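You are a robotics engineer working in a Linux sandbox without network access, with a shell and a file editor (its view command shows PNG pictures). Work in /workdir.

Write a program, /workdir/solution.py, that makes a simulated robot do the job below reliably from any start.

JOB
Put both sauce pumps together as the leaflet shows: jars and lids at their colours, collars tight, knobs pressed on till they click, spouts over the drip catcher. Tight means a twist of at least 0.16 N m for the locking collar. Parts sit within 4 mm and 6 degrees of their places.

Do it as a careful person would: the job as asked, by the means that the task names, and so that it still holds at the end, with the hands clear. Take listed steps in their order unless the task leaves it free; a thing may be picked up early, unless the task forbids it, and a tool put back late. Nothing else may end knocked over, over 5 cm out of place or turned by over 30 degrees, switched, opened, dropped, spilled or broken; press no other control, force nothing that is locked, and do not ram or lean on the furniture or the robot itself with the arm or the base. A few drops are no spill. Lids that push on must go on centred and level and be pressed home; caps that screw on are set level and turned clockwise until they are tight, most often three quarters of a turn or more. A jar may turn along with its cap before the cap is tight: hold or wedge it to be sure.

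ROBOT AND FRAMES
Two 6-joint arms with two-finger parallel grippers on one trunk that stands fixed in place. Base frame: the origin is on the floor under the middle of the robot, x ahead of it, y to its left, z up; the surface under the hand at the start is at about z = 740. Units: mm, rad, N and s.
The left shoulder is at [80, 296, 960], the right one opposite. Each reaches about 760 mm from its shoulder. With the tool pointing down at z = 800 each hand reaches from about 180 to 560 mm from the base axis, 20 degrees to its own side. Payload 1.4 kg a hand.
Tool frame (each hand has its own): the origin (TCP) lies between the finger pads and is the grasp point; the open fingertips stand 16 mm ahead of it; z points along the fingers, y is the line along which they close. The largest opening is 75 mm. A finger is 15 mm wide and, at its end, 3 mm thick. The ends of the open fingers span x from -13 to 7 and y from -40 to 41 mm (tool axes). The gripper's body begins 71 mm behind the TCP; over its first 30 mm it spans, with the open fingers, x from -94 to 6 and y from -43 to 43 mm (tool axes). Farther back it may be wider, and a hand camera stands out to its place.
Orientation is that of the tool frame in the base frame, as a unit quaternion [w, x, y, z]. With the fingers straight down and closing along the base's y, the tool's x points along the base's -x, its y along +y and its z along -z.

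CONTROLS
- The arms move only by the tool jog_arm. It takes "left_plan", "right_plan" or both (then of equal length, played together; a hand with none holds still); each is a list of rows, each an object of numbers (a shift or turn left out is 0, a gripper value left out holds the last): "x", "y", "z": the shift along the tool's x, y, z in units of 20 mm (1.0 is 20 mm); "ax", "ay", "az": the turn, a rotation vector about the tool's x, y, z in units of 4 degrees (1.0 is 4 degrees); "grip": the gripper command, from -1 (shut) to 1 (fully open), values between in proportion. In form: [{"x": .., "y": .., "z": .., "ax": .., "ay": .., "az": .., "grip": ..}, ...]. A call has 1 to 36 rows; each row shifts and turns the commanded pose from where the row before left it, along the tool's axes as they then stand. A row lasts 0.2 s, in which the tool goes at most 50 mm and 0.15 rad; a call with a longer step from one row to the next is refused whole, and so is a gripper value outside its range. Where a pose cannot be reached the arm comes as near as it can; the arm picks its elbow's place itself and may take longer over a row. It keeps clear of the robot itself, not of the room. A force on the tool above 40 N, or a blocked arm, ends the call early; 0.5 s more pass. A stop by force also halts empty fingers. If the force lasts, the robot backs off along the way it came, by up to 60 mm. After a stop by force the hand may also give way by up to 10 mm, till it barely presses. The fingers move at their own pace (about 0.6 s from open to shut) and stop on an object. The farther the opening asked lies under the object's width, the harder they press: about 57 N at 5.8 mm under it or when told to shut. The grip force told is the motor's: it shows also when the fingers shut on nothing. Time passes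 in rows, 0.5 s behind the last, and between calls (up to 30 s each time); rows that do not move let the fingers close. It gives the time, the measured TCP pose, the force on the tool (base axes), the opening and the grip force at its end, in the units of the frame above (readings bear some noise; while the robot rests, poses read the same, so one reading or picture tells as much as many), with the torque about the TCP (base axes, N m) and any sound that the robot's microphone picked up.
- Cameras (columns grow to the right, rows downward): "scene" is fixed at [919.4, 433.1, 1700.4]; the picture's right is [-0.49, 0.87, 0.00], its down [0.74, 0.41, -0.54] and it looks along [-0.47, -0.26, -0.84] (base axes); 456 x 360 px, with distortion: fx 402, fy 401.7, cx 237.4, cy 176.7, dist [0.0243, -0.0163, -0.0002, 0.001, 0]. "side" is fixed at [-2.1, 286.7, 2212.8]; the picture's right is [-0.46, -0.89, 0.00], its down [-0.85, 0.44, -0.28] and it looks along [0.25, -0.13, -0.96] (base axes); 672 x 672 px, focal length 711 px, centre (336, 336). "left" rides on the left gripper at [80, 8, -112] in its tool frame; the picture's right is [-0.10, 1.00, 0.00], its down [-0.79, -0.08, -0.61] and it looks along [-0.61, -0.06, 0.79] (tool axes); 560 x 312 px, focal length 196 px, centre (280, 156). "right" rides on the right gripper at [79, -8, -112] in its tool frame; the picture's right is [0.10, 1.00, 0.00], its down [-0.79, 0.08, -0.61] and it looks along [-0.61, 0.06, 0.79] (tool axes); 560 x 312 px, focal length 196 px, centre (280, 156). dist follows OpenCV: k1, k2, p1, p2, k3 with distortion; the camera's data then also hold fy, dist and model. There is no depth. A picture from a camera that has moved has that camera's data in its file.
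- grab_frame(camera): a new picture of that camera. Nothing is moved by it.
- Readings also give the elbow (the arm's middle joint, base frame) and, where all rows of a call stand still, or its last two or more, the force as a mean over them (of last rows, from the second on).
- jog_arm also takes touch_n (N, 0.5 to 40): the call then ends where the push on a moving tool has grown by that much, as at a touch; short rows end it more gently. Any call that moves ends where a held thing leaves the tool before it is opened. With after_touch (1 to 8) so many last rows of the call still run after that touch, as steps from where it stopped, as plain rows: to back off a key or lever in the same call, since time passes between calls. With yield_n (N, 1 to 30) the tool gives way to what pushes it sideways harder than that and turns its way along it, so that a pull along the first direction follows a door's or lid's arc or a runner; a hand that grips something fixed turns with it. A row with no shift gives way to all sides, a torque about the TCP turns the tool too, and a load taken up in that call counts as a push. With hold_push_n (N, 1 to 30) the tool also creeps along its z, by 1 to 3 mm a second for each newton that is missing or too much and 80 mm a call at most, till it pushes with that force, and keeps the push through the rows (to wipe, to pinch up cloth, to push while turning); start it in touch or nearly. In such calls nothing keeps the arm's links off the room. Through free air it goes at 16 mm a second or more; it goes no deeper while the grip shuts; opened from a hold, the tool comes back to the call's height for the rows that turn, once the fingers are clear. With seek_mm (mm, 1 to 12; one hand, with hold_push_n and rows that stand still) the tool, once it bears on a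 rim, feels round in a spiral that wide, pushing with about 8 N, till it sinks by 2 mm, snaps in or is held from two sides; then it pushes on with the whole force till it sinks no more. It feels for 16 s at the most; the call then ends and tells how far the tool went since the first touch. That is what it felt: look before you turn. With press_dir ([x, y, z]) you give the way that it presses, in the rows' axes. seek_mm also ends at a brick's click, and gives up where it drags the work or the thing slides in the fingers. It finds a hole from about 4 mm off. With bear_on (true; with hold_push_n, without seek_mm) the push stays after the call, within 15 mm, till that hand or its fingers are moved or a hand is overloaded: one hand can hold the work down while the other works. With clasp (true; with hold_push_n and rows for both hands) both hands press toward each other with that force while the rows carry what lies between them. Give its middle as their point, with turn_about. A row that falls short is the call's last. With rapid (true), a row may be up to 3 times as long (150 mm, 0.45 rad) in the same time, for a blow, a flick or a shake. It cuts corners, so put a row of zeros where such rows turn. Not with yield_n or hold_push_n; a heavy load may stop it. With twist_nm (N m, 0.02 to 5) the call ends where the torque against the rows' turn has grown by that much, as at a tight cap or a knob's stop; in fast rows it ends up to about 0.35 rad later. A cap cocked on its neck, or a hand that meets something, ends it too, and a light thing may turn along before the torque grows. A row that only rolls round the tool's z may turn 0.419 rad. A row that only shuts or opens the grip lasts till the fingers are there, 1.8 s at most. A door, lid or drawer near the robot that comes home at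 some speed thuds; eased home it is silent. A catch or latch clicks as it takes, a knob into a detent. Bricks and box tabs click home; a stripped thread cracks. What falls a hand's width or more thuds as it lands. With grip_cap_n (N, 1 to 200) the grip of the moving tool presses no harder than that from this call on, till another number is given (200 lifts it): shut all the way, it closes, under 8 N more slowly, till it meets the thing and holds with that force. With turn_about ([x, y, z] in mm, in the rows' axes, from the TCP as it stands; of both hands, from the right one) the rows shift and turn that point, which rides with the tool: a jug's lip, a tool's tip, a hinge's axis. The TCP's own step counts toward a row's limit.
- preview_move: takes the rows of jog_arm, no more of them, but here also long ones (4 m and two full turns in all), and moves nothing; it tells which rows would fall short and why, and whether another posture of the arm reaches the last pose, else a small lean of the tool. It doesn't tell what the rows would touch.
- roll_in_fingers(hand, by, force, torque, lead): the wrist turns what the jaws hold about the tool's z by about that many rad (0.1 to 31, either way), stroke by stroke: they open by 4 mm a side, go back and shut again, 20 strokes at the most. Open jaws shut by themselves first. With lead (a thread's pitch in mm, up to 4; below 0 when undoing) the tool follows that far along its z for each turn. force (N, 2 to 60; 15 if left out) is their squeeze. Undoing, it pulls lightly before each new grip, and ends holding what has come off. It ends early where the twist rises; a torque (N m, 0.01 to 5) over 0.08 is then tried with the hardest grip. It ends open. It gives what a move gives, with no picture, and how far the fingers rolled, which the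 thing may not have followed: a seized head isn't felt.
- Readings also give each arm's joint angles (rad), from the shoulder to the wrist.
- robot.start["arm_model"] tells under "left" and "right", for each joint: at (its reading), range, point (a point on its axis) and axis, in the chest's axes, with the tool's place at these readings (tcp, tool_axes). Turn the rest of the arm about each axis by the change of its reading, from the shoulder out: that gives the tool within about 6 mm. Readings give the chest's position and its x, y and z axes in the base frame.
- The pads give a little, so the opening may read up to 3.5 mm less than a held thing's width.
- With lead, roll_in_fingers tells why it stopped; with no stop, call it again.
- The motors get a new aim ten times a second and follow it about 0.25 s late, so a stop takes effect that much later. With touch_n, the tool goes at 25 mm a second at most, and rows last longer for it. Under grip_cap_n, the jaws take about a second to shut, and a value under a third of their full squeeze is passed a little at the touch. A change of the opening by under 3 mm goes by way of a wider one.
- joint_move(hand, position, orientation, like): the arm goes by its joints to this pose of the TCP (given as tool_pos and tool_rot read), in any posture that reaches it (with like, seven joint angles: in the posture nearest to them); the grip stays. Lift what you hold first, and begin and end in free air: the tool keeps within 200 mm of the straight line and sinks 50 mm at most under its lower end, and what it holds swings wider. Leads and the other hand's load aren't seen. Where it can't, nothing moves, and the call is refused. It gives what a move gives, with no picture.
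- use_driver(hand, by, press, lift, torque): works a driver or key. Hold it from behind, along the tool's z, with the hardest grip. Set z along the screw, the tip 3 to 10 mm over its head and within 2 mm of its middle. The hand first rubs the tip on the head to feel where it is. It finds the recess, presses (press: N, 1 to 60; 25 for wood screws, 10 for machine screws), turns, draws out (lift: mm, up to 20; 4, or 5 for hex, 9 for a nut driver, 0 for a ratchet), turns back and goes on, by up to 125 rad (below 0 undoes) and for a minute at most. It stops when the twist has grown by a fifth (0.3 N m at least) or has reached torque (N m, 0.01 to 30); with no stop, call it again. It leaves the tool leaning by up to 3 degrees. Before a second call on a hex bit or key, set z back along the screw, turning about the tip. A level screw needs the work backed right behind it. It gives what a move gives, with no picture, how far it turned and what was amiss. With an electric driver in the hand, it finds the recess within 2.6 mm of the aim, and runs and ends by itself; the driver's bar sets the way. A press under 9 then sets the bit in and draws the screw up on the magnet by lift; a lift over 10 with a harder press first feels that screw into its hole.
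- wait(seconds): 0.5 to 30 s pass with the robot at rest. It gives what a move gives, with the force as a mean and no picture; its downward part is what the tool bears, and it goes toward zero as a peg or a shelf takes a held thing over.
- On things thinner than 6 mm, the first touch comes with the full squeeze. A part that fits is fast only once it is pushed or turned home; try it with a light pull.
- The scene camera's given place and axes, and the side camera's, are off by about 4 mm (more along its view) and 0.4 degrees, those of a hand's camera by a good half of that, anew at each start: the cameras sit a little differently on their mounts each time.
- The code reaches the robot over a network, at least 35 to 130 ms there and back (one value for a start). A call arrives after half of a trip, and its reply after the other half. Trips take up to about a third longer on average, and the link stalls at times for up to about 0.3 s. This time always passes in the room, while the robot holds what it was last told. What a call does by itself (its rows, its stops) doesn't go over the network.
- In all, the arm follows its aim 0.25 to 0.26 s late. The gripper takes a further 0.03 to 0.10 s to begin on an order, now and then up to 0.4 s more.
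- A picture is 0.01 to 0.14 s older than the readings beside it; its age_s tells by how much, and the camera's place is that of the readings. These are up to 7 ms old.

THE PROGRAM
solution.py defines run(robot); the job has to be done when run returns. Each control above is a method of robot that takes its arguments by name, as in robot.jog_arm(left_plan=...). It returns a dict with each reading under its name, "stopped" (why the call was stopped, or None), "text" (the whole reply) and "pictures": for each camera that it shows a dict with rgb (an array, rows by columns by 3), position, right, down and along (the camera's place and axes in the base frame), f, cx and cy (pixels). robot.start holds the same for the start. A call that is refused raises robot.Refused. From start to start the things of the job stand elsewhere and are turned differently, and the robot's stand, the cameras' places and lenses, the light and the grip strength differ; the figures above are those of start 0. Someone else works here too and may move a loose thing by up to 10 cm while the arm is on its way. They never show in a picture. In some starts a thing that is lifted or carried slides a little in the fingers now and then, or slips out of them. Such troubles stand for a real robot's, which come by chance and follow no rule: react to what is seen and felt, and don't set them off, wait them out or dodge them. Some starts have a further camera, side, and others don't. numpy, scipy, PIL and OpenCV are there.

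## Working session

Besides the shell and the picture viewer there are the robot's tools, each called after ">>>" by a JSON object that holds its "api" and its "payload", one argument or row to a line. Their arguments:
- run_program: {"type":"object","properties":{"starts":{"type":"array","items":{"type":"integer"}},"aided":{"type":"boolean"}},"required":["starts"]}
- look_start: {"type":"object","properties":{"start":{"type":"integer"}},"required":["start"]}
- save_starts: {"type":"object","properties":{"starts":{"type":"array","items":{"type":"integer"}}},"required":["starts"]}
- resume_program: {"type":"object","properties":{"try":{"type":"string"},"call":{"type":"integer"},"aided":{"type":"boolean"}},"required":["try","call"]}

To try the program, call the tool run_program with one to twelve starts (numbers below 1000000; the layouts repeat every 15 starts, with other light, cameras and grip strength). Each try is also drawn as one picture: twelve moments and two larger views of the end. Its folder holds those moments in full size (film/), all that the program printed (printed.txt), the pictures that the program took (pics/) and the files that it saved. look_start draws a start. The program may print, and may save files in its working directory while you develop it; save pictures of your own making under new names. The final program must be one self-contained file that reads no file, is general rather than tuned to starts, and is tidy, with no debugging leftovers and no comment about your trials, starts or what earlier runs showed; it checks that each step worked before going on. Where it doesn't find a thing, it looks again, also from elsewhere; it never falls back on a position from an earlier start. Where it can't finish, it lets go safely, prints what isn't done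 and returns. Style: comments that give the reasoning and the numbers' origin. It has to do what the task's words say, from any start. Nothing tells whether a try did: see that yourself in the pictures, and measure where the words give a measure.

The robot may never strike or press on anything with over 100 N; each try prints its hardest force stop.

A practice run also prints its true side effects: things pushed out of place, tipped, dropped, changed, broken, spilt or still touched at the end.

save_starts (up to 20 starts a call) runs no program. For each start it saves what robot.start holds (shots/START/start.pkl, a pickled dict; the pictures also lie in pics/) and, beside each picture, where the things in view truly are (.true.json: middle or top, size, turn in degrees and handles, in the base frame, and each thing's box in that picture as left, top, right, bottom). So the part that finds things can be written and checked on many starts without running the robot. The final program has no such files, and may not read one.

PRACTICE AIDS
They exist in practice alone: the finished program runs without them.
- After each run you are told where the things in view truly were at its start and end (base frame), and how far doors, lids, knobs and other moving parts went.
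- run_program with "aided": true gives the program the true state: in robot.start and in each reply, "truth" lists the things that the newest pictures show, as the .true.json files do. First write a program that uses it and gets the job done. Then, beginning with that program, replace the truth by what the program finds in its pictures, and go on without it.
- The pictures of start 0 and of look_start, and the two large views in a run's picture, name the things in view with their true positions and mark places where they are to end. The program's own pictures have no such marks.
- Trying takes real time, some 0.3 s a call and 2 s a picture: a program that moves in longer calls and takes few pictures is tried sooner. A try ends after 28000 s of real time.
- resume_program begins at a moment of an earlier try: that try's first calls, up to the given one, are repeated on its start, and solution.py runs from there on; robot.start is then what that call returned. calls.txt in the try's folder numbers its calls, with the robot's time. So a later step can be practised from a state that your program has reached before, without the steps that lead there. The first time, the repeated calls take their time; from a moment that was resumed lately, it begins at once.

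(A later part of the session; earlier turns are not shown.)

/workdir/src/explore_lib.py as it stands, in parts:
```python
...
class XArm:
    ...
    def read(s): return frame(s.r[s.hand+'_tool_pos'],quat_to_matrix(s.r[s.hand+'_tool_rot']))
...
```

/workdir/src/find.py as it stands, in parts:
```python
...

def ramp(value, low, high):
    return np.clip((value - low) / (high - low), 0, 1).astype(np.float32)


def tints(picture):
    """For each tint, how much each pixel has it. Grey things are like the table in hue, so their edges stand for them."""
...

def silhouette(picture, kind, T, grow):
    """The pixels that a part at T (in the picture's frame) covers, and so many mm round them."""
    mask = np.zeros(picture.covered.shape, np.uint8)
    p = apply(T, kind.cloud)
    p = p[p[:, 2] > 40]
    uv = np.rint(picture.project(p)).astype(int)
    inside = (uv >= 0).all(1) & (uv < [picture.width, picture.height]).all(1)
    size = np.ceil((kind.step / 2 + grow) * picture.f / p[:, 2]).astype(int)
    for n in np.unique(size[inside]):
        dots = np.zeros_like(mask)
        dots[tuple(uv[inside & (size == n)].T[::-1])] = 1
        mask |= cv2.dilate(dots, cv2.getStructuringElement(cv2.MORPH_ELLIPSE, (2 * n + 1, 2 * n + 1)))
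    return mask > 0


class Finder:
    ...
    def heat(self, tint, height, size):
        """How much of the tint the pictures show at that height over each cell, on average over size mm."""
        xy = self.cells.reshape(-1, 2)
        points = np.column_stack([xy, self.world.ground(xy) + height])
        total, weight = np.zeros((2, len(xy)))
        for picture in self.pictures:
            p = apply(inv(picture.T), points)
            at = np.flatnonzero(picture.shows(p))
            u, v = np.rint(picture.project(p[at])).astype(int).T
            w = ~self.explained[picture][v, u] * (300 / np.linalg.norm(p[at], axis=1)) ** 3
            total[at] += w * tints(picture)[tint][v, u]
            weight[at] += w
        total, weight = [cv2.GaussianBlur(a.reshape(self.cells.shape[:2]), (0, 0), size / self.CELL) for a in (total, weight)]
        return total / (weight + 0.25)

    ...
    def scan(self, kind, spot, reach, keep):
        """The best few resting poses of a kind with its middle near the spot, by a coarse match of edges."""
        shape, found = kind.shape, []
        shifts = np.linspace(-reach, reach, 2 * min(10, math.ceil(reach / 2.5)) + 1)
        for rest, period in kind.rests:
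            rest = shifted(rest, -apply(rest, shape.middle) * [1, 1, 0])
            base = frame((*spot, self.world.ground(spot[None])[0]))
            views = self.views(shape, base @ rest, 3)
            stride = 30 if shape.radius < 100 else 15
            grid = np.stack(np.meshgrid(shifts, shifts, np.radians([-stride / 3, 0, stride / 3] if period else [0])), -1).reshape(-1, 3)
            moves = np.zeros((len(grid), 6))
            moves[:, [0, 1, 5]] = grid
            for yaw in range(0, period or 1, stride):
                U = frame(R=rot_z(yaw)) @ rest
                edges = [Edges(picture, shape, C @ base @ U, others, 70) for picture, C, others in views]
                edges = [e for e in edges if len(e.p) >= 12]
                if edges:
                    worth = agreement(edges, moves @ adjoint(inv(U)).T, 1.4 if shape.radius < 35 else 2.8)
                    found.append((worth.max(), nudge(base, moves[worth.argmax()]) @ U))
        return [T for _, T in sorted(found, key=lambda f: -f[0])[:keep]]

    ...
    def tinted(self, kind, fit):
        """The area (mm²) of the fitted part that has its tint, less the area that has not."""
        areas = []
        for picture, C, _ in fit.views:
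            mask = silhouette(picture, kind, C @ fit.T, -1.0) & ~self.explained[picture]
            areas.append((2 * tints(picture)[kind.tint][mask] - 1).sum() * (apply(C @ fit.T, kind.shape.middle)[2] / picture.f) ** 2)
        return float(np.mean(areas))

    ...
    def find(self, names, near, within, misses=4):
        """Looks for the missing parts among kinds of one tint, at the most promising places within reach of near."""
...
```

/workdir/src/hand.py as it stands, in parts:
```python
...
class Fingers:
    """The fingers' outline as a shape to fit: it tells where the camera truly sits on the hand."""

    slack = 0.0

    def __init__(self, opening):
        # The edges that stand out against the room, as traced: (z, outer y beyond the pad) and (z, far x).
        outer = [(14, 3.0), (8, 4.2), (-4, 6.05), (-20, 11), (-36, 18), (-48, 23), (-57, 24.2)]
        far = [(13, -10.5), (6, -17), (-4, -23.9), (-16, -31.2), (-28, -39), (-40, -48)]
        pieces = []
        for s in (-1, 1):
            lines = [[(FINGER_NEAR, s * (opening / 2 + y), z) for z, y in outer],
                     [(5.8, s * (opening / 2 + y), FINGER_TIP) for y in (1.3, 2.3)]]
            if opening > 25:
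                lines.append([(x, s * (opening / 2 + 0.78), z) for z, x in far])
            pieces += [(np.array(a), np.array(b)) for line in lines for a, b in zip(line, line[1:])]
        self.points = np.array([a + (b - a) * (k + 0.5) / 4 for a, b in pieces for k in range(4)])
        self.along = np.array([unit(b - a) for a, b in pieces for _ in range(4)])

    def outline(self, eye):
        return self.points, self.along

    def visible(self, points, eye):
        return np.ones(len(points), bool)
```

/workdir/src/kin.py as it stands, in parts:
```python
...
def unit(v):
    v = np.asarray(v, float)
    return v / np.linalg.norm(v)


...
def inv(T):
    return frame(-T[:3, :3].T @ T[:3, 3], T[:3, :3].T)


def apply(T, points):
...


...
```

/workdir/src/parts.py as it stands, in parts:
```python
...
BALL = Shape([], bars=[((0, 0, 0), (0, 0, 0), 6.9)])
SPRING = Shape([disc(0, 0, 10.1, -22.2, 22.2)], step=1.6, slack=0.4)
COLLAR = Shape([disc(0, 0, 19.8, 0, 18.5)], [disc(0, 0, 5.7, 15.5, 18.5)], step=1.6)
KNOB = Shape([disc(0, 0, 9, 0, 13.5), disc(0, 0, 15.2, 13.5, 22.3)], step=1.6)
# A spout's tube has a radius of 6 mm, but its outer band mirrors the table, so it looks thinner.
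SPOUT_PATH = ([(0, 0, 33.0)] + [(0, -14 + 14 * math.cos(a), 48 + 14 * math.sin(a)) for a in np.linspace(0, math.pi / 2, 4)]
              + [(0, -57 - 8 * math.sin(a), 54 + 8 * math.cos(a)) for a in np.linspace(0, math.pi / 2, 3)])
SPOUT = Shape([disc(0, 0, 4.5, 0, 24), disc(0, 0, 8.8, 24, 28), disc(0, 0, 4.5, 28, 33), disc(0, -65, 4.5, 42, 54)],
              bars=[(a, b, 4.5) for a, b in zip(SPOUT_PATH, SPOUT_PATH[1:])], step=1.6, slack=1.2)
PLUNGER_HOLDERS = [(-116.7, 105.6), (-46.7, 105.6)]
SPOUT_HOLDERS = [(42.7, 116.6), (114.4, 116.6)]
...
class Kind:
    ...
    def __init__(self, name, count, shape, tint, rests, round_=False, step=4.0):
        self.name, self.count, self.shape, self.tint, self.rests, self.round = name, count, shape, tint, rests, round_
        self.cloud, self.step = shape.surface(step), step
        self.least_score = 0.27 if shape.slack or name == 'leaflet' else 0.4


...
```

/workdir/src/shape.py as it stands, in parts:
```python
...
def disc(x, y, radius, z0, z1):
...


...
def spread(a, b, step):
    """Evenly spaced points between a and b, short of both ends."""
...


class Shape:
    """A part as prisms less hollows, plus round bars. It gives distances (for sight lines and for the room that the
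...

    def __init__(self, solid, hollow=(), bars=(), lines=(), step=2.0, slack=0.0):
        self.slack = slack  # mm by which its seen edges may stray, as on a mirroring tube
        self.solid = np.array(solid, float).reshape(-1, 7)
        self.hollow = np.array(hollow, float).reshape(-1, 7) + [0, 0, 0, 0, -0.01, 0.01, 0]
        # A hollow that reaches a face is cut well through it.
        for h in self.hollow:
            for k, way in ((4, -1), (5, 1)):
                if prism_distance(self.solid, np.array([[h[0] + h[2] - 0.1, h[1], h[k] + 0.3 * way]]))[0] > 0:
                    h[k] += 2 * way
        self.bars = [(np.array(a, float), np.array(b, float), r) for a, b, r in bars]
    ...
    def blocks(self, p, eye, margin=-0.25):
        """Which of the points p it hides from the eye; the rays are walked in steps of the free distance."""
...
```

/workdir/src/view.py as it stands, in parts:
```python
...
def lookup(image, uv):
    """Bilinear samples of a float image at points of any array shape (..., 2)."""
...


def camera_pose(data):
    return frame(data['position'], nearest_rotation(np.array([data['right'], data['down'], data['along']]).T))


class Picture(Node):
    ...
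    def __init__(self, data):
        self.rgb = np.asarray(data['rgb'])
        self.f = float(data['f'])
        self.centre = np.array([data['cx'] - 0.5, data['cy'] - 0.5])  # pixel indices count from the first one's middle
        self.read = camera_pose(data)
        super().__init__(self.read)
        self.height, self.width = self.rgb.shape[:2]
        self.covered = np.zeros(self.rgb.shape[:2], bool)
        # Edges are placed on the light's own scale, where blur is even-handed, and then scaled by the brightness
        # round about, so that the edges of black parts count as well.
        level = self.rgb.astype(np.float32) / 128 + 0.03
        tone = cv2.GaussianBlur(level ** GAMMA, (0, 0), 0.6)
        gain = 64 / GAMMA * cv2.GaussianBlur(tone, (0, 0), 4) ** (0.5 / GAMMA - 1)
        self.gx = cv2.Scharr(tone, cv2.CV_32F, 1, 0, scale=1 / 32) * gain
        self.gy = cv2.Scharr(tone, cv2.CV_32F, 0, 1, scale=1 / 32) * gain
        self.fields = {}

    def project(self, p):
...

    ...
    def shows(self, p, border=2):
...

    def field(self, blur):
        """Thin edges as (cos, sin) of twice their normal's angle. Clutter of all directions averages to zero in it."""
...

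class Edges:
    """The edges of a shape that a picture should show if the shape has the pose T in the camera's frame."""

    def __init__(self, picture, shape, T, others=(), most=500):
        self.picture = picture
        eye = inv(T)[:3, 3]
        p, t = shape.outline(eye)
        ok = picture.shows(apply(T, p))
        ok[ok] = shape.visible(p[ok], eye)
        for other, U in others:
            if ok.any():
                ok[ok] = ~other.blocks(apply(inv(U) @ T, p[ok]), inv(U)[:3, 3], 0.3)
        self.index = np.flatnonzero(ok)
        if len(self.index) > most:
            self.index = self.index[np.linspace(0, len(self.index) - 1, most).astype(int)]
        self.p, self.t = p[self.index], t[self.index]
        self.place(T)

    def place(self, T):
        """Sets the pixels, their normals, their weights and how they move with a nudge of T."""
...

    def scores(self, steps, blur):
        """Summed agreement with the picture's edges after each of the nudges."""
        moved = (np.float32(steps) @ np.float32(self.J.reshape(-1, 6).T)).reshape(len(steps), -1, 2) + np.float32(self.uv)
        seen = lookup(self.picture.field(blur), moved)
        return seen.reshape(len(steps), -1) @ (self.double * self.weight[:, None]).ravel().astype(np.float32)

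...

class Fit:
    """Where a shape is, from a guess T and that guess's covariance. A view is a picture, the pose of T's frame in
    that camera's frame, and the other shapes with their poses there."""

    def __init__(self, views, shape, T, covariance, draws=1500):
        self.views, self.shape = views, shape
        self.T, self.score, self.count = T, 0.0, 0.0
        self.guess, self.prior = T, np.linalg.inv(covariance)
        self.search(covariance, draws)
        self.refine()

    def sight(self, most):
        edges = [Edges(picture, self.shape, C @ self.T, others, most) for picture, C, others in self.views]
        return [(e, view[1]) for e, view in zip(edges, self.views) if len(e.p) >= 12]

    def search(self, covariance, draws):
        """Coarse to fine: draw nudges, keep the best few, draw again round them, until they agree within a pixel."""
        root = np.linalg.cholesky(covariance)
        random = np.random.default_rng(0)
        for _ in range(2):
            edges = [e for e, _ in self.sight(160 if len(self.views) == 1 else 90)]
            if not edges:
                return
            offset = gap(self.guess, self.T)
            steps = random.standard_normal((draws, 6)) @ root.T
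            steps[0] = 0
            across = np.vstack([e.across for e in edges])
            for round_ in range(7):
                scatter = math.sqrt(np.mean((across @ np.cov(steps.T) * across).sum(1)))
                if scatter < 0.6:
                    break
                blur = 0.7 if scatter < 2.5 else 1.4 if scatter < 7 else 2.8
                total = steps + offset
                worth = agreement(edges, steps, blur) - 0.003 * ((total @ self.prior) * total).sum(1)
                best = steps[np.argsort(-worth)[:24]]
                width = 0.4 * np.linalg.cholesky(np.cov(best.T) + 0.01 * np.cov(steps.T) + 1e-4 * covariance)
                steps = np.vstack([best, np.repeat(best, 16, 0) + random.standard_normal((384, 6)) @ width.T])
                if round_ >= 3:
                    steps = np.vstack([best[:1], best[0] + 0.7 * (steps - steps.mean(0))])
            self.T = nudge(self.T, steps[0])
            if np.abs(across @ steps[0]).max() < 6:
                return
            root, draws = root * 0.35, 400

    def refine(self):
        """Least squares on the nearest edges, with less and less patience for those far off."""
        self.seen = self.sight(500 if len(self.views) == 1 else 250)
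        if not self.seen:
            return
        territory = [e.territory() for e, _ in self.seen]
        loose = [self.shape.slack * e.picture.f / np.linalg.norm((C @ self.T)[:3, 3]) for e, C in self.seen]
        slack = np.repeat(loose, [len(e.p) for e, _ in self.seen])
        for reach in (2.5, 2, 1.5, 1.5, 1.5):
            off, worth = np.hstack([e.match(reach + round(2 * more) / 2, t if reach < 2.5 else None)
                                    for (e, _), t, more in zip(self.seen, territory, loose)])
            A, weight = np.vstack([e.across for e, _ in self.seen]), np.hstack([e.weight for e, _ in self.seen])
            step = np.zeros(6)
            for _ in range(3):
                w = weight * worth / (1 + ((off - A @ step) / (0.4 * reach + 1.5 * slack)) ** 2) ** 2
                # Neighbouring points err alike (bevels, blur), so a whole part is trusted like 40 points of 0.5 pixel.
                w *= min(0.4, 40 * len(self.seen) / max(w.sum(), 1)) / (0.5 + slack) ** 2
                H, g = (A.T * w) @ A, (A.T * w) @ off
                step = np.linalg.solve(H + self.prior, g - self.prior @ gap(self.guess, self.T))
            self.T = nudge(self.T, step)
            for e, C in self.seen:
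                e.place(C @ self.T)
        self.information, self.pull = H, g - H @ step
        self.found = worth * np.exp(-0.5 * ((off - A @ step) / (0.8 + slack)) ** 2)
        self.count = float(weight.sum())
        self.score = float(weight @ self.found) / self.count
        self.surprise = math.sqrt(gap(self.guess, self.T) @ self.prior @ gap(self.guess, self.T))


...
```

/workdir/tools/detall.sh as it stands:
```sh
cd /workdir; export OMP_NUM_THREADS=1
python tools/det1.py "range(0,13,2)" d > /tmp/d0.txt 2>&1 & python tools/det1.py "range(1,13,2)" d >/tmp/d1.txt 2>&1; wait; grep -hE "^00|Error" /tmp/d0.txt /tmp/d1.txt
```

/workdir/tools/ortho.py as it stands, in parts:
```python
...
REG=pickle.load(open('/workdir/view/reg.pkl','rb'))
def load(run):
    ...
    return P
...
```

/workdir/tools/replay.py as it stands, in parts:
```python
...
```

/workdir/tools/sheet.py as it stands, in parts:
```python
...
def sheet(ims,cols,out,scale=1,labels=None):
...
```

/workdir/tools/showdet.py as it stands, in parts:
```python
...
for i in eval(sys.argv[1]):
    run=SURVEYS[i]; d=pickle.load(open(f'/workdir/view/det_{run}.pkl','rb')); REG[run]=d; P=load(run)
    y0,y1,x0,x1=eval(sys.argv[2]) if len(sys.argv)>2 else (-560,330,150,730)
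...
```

View /workdir/view/a.png

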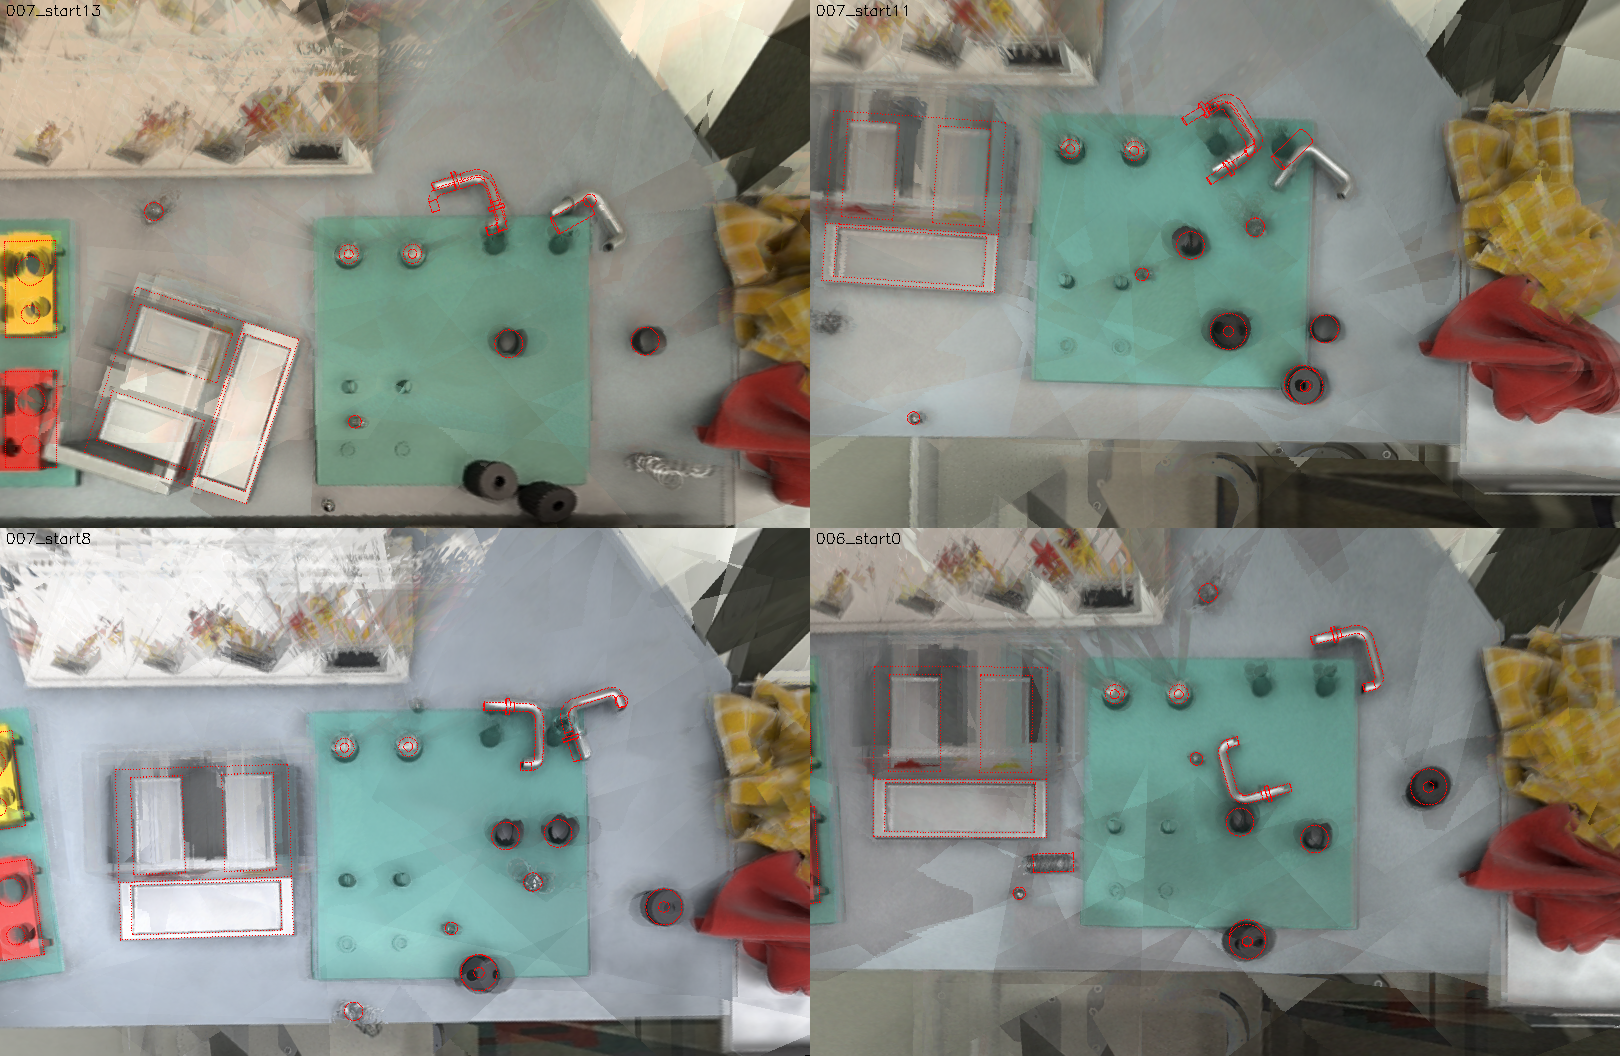

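```bash
cd /workdir; python - <<'E'
s=open('/workdir/src/find.py').read()
a=s.index('def ramp('); b=s.index('def silhouette')
s=s[:a]+s[b:]
s=s.replace("tints(picture)[tint]","picture.tint(tint)").replace("tints(picture)[kind.tint]","picture.tint(kind.tint)")
s=s.replace('''                edges = [Edges(picture, shape, C @ base @ U, others, 70) for picture, C, others in views]
                edges = [e for e in edges if len(e.p) >= 12]
''','''                edges = [e for picture, C, others in views for e in cues(picture, shape, C @ base @ U, others, 70)]
''')
open('/workdir/src/find.py','w').write(s)
s=open('/workdir/src/view.py').read()
s=s.replace('''def camera_pose(data):''','''def ramp(value, low, high):
    return np.clip((value - low) / (high - low), 0, 1).astype(np.float32)


def camera_pose(data):''')
s=s.replace("        self.fields = {}\n","        self.fields, self.tints = {}, {}\n")
s=s.replace('''

class Edges:''','''
    def tint(self, name, blur=0):
        """How much each pixel has a tint, from 0 to 1. Steel and white parts are like the table in hue, so 'grey' is
        whatever is busy or black, and 'bright' is a narrow band that is lighter than what lies round it."""
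        tints = self.tints
        if not tints:
            r, g, b = cv2.GaussianBlur(self.rgb, (0, 0), 0.8).astype(np.float32).transpose(2, 0, 1) + 8
            top = np.maximum(np.maximum(r, g), b)
            tints['red', 0] = ramp((r - np.maximum(g, b)) / top, 0.3, 0.5)
            tints['yellow', 0] = ramp((np.minimum(r, g) - b) / top, 0.3, 0.45)
            tints['green', 0] = ramp((g - r) / top, 0.15, 0.27) * ramp((g - b) / top, -0.1, -0.03)
            plain = 1 - cv2.dilate(np.maximum(tints['red', 0], tints['yellow', 0]), np.ones((5, 5)))
            tints['black', 0] = ramp(top / np.percentile(top[~self.covered], 55), 0.72, 0.5) * plain
            # The green channel is used, where the mat is about as light as the table.
            busy = cv2.GaussianBlur(np.hypot(self.gx[..., 1], self.gy[..., 1]), (0, 0), 1.5)
            tints['grey', 0] = np.maximum(ramp(busy, 1.3, 4) * plain, tints['black', 0])
            floor = cv2.morphologyEx(g, cv2.MORPH_OPEN, cv2.getStructuringElement(cv2.MORPH_ELLIPSE, (13, 13)))
            tints['bright', 0] = ramp(g / floor, 1.05, 1.6) * plain
        if (name, blur) not in tints:
            tints[name, blur] = cv2.GaussianBlur(tints[name, 0], (0, 0), blur)
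        return tints[name, blur]


class Edges:''')
s=s.replace('''

class Fit:''','''

class Core(Edges):
    """Points inside a shape's outline that should show a tint. They guide the search where the edges are vague."""

    def __init__(self, picture, shape, T, others, total):
        self.picture, self.name, self.p = picture, *shape.core
        self.p = self.p[picture.shows(apply(T, self.p))]
        for other, U in others:
            self.p = self.p[~other.blocks(apply(inv(U) @ T, self.p), inv(U)[:3, 3], 0.3)]
        self.t = np.ones_like(self.p)
        self.place(T)
        self.weight = np.full(len(self.p), total / max(len(self.p), 1), np.float32)

    def scores(self, steps, blur):
        return lookup(self.picture.tint(self.name, max(blur, 1.4)), self.moved(steps)) @ self.weight


def cues(picture, shape, T, others, most):
    """What a search goes by in one picture: nothing, the edges, or the edges and the core."""
    edges = Edges(picture, shape, T, others, most)
    if len(edges.p) < 12:
        return []
    core = Core(picture, shape, T, others, edges.weight.sum()) if shape.core else None
    return [edges, core] if core and len(core.p) else [edges]


class Fit:''')
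s=s.replace('''    def scores(self, steps, blur):
        """Summed agreement with the picture's edges after each of the nudges."""
        moved = (np.float32(steps) @ np.float32(self.J.reshape(-1, 6).T)).reshape(len(steps), -1, 2) + np.float32(self.uv)
        seen = lookup(self.picture.field(blur), moved)
''','''    def moved(self, steps):
        return (np.float32(steps) @ np.float32(self.J.reshape(-1, 6).T)).reshape(len(steps), -1, 2) + np.float32(self.uv)

    def scores(self, steps, blur):
        """Summed agreement with the picture's edges after each of the nudges."""
        seen = lookup(self.picture.field(blur), self.moved(steps))
''')
a=s.index('    def sight(self, most):'); b=s.index('    def search(')
s=s[:a]+s[b:]
s=s.replace('''            edges = [e for e, _ in self.sight(160 if len(self.views) == 1 else 90)]
''','''            most = 160 if len(self.views) == 1 else 90
            edges = [e for picture, C, others in self.views for e in cues(picture, self.shape, C @ self.T, others, most)]
''')
s=s.replace('''        self.seen = self.sight(500 if len(self.views) == 1 else 250)
''','''        most = 500 if len(self.views) == 1 else 250
        self.seen = [(Edges(picture, self.shape, C @ self.T, others, most), C) for picture, C, others in self.views]
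        self.seen = [(e, C) for e, C in self.seen if len(e.p) >= 12]
''')
open('/workdir/src/view.py','w').write(s)
s=open('/workdir/src/shape.py').read()
s=s.replace("slack=0.0):\n","slack=0.0, core=None):\n        self.core = core  # a tint, and inner points that show it\n")
open('/workdir/src/shape.py','w').write(s)
s=open('/workdir/src/hand.py').read()
s=s.replace("    slack = 0.0\n","    slack, core = 0.0, None\n")
open('/workdir/src/hand.py','w').write(s)
s=open('/workdir/src/parts.py').read()
s=s.replace("step=1.6, slack=1.2)","step=1.6, slack=1.2,\n              core=('bright', np.vstack([spread(a, b, 3) for a, b in zip([(0, 0, 0)] + SPOUT_PATH, SPOUT_PATH + [(0, -65, 42)])])))")
s=s.replace("step=1.6, slack=0.4)","step=1.6, slack=0.4,\n               core=('grey', np.array([(x, y, z) for x in (-7, 7) for y in (-7, 7) for z in np.linspace(-22, 22, 8)])))")
open('/workdir/src/parts.py','w').write(s)
E
bash tools/detall.sh
```

```text
006_start0 21 missing [] ['spout[468.0, -153.0, 756.0]t95:9']
007_start2 18 missing [] ['spout[580.0, -342.0, 748.0]t95:10']
007_start4 21 missing [] ['spout[577.0, -265.0, 782.0]t4:85', 'yellow jar[521.0, 507.0, 790.0]t9:5', 'spout[643.0, -308.0, 752.0]t96:4']
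007_start7 23 missing [] ['spring[230.0, -296.0, 762.0]t0:5', 'yellow jar[423.0, 547.0, 782.0]t0:8']
007_start9 25 missing [] ['spout[519.0, -240.0, 756.0]t95:5', 'spout[471.0, -360.0, 752.0]t84:7']
007_start12 26 missing [] ['spout[541.0, -281.0, 756.0]t95:9', 'spout[638.0, -410.0, 748.0]t95:10']
007_start14 19 missing [] ['catcher[258.0, 501.0, 757.0]t0:5', 'spout[438.0, -174.0, 756.0]t95:6', 'spout[609.0, -323.0, 748.0]t95:7']
007_start1 25 missing [] ['spout[566.0, -183.0, 756.0]t95:7']
007_start3 24 missing [] ['catcher[336.0, 548.0, 757.0]t0:6']
007_start5 21 missing [] ['spout[605.0, -230.0, 756.0]t95:6', 'spout[537.0, -340.0, 756.0]t95:9']
007_start8 23 missing [] ['spring[210.0, -60.0, 762.0]t0:245']
007_start11 23 missing [] ['spout[580.0, -115.0, 756.0]t95:5', 'yellow jar[445.0, 656.0, 790.0]t9:9', 'spring[370.0, 313.0, 762.0]t0:480']
007_start13 23 missing ['body', 'collar'] ['body[606.0, 552.0, 792.0]t0:999', 'ball[174.0, -32.0, 747.0]t0:97', 'spring[220.0, -382.0, 762.0]t0:365', 'body[484.0, 437.0, 800.0]t0:999', 'spout[483.0, -320.0, 750.0]t98:4']
```

```bash
cd /workdir; cat > tools/zoomdet.py <<'E'
from ortho import *
out=[]
for i in eval(sys.argv[1]):
    run=SURVEYS[i]; d=pickle.load(open(f'/workdir/view/det_{run}.pkl','rb')); REG[run]=d; P=load(run)
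    for n,T in d['things']:
        if n not in sys.argv[2:]: continue
        sh=KINDS[n].shape; m=apply(T,sh.middle); c=sorted([p for p in P if p.shows(apply(inv(p.T),[m]),15)[0]],key=lambda p:np.linalg.norm(p.T[:3,3]-m))
        for p in c[:2]:
            e=Edges(p,sh,inv(p.T)@T,most=120); q=apply(inv(p.T),m); u,v=p.project(q); r=int(1.3*sh.radius*p.f/q[2]); s=260/(2*r)
            M=np.array([[s,0,130-s*u],[0,s,130-s*v]]); im=cv2.warpAffine(p.rgb,M,(260,260),flags=cv2.INTER_CUBIC)
            for a in e.uv@M[:,:2].T+M[:,2]: cv2.circle(im,tuple(a.astype(int).tolist()),1,(255,0,0),-1)
            cv2.putText(im,run[9:],(3,12),0,.5,(0,0,255),1); out.append(im)
sheet(out[:24],6,'/workdir/view/a.png',1)
E
OMP_NUM_THREADS=1 python tools/zoomdet.py "[0,2,10,12,5,8]" spout
```

```text
(no output)
```

View /workdir/view/a.png

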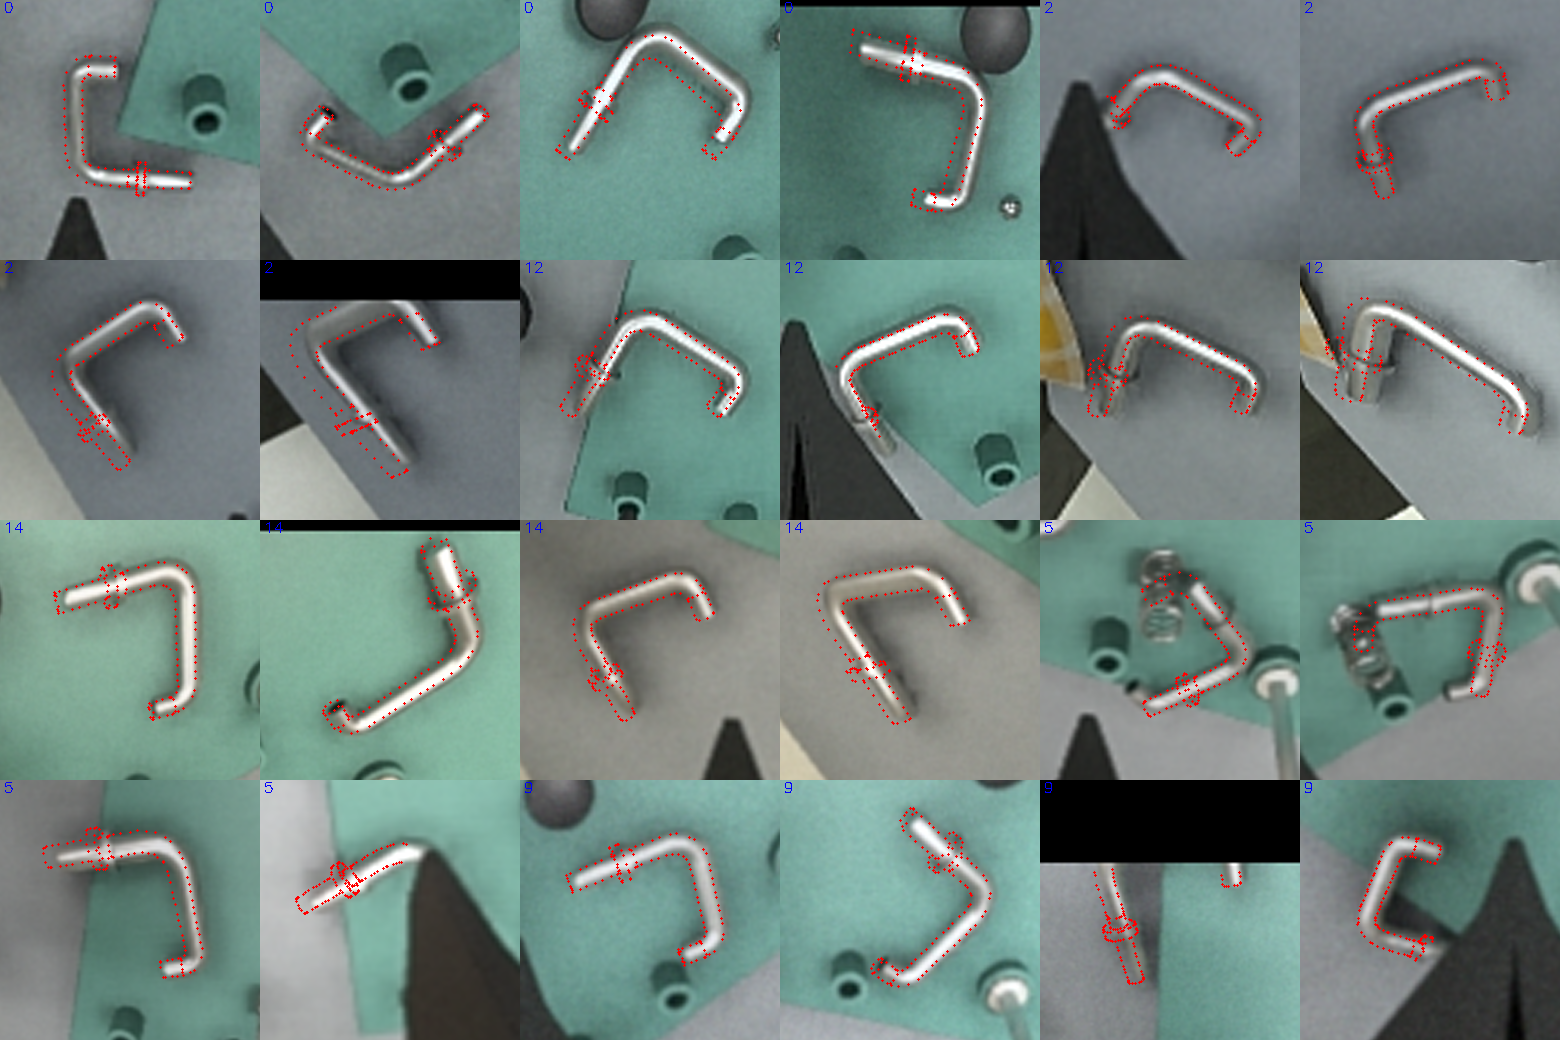

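```bash
cd /workdir; python - <<'E'
s=open('/workdir/src/view.py').read()
a=s.index('class Core(Edges):'); b=s.index('class Fit:')
s=s[:a]+'''class Core(Edges):
    """Points inside a see-through shape, where the picture should be busy. They guide the search and no more."""

    tint = 'grey'

    def __init__(self, picture, points, along, T, others):
        ok = picture.shows(apply(T, points))
        for other, U in others:
            ok[ok] = ~other.blocks(apply(inv(U) @ T, points[ok]), inv(U)[:3, 3], 0.3)
        self.picture, self.p, self.t = picture, points[ok], along[ok]
        self.place(T)

    def scores(self, steps, blur):
        return lookup(self.picture.tint(self.tint, max(blur, 1.4)), self.moved(steps)) @ np.float32(self.weight)


class Gleam(Core):
    """The bright band along a polished tube. The tube's outline mirrors the table and is hard to see, but the
    ceiling is mirrored where the surface faces half way between the eye and straight up."""

    tint = 'bright'

    def __init__(self, picture, points, along, radius, T, others):
        to_eye = inv(T)[:3, 3] - points
        up = (picture.T @ T)[2, :3]
        facing = to_eye / np.linalg.norm(to_eye, axis=1, keepdims=True) + up
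        facing -= (facing * along).sum(1, keepdims=True) * along
        lit = (np.abs(along @ up) < 0.75) & (np.linalg.norm(facing, axis=1) > 0.3)
        points = points + radius * facing / (np.linalg.norm(facing, axis=1, keepdims=True) + 1e-9)
        super().__init__(picture, points[lit], along[lit], T, others)
        self.width = radius * picture.f / np.linalg.norm(to_eye, axis=1).mean()
        self.slack = 0.15 * self.width

    def match(self, reach, territory=None):
        s = np.arange(-reach - 0.5, reach + 0.51, 0.5)
        wide = np.arange(-math.ceil(reach + 1.6 * self.width), math.ceil(reach + 1.6 * self.width) + 0.1, 0.5)
        light = lookup(np.float32(self.picture.rgb[..., 1]), self.uv[:, None] + wide[:, None] * self.normal[:, None]) + 8
        inner, outer = [np.exp(-0.5 * ((wide[:, None] - s) / (k * self.width)) ** 2) for k in (0.35, 0.9)]
        rise = (light @ (inner / inner.sum(0))) / (light @ (outer / outer.sum(0))) - 1
        k, n = rise[:, 1:-1].argmax(1), np.arange(len(rise))
        a, b, c = rise[n, k], rise[n, k + 1], rise[n, k + 2]
        worth = (b >= np.maximum(a, c)) * ramp(b, 0.02, 0.12)
        return s[k + 1] + 0.25 * np.clip((a - c) / np.minimum(a - 2 * b + c, -1e-6), -1, 1), worth


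def cues(picture, shape, T, others, most):
    """All that one picture should show of a shape."""
    found = [Edges(picture, shape, T, others, most // 2 if shape.tube else most)]
    if shape.tube:
        found.append(Gleam(picture, *shape.tube, T, others))
    if shape.core:
        found.append(Core(picture, *shape.core, T, others))
    return [cue for cue in found if len(cue.p) >= 10]


'''+s[b:]
a=s.index("        most = 500 if len(self.views) == 1 else 250"); b=s.index("            step = np.zeros(6)\n            for _ in range(3):\n                w = weight")
s=s[:a]+'''        most = 500 if len(self.views) == 1 else 250
        self.seen = [(cue, C) for picture, C, others in self.views
                     for cue in cues(picture, self.shape, C @ self.T, others, most) if type(cue) is not Core]
        if not self.seen:
            return
        territory = [e.territory() for e, _ in self.seen]
        slack = np.hstack([np.full(len(e.p), e.slack) for e, _ in self.seen])
        for reach in (2.5, 2, 1.5, 1.5, 1.5):
            off, worth = np.hstack([e.match(reach + round(2 * e.slack) / 2, t if reach < 2.5 else None)
                                    for (e, _), t in zip(self.seen, territory)])
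            A, weight = np.vstack([e.across for e, _ in self.seen]), np.hstack([e.weight for e, _ in self.seen])
'''+s[b:]
s=s.replace("        self.index = np.flatnonzero(ok)\n","        self.index = np.flatnonzero(ok)\n        self.slack = shape.slack * picture.f / np.linalg.norm(eye)\n")
s=s.replace("40 * len(self.seen) /","40 * len(self.views) /")
open('/workdir/src/view.py','w').write(s)
s=open('/workdir/src/shape.py').read()
s=s.replace("slack=0.0, core=None):\n        self.core = core  # a tint, and inner points that show it\n","slack=0.0, core=None, tube=None):\n        self.core, self.tube = core, tube  # further cues for a fit, see Core and Gleam\n").replace("as on a mirroring tube","as on a coil of wire")
open('/workdir/src/shape.py','w').write(s)
s=open('/workdir/src/hand.py').read()
s=s.replace("    slack, core = 0.0, None\n","    slack, core, tube = 0.0, None, None\n")
open('/workdir/src/hand.py','w').write(s)
s=open('/workdir/src/parts.py').read()
a=s.index("# A spout's tube"); b=s.index('PLUNGER_HOLDERS =')
s=s[:a]+'''SPOUT_AXIS = np.array([(0, 0, 0), (0, 0, 34)] + [(0, -14 + 14 * math.cos(a), 48 + 14 * math.sin(a)) for a in np.linspace(0, math.pi / 2, 4)]
                      + [(0, -57 - 8 * math.sin(a), 54 + 8 * math.cos(a)) for a in np.linspace(0, math.pi / 2, 3)] + [(0, -65, 42)])
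SPOUT_LEGS = list(zip(SPOUT_AXIS, SPOUT_AXIS[1:]))
SPOUT = Shape([disc(0, 0, 5.4, 0, 24), disc(0, 0, 9, 24, 28), disc(0, 0, 5.9, 28, 34), disc(0, -65, 5.9, 42, 54)],
              bars=[(a, b, 5.9) for a, b in SPOUT_LEGS[1:-1]], step=1.6,
              tube=(np.vstack([spread(a, b, 1.0) for a, b in SPOUT_LEGS]),
                    np.array([unit(b - a) for a, b in SPOUT_LEGS for _ in spread(a, b, 1.0)]), 5.7))
'''+s[b:]
s=s.replace("core=('grey', np.array([(x, y, z) for x in (-7, 7) for y in (-7, 7) for z in np.linspace(-22, 22, 8)])))","core=(np.array([(x, y, z) for x in (-7, 7) for y in (-7, 7) for z in np.linspace(-22, 22, 20)]), np.ones((80, 3)) / 3 ** 0.5))")
s=s.replace("0.27 if shape.slack or name == 'leaflet' else 0.4","0.3 if name in ('leaflet', 'spring') else 0.4")
open('/workdir/src/parts.py','w').write(s)
E
bash tools/detall.sh;  OMP_NUM_THREADS=1 python tools/zoomdet.py "[0,2,10,12,5,8]" spout
```

```text
006_start0 19 missing [] []
007_start2 18 missing [] ['spring[302.0, 62.0, 750.0]t90:15', 'spout[580.0, -342.0, 748.0]t95:4']
007_start4 30 missing ['spout'] ['spout[577.0, -265.0, 782.0]t4:87', 'yellow jar[521.0, 507.0, 790.0]t9:5', 'spout[643.0, -308.0, 752.0]t96:7']
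007_start7 20 missing [] ['spring[230.0, -296.0, 762.0]t0:14', 'spout[557.0, -296.0, 756.0]t94:5', 'yellow jar[423.0, 547.0, 782.0]t0:8']
007_start9 20 missing [] ['spout[471.0, -360.0, 752.0]t84:125']
007_start12 25 missing [] []
007_start14 20 missing [] ['catcher[258.0, 501.0, 757.0]t0:5']
007_start1 20 missing [] []
007_start3 21 missing [] ['catcher[336.0, 548.0, 757.0]t0:6', 'spout[583.0, -277.0, 752.0]t88:4']
007_start5 20 missing [] ['spout[605.0, -230.0, 756.0]t95:7', 'spout[537.0, -340.0, 756.0]t95:5']
007_start8 21 missing [] []
007_start11 23 missing [] ['yellow jar[445.0, 656.0, 790.0]t9:9']
007_start13 22 missing ['body', 'collar'] ['body[606.0, 552.0, 792.0]t0:999', 'ball[174.0, -32.0, 747.0]t0:97', 'spring[220.0, -382.0, 762.0]t0:459', 'body[484.0, 437.0, 800.0]t0:999']
```

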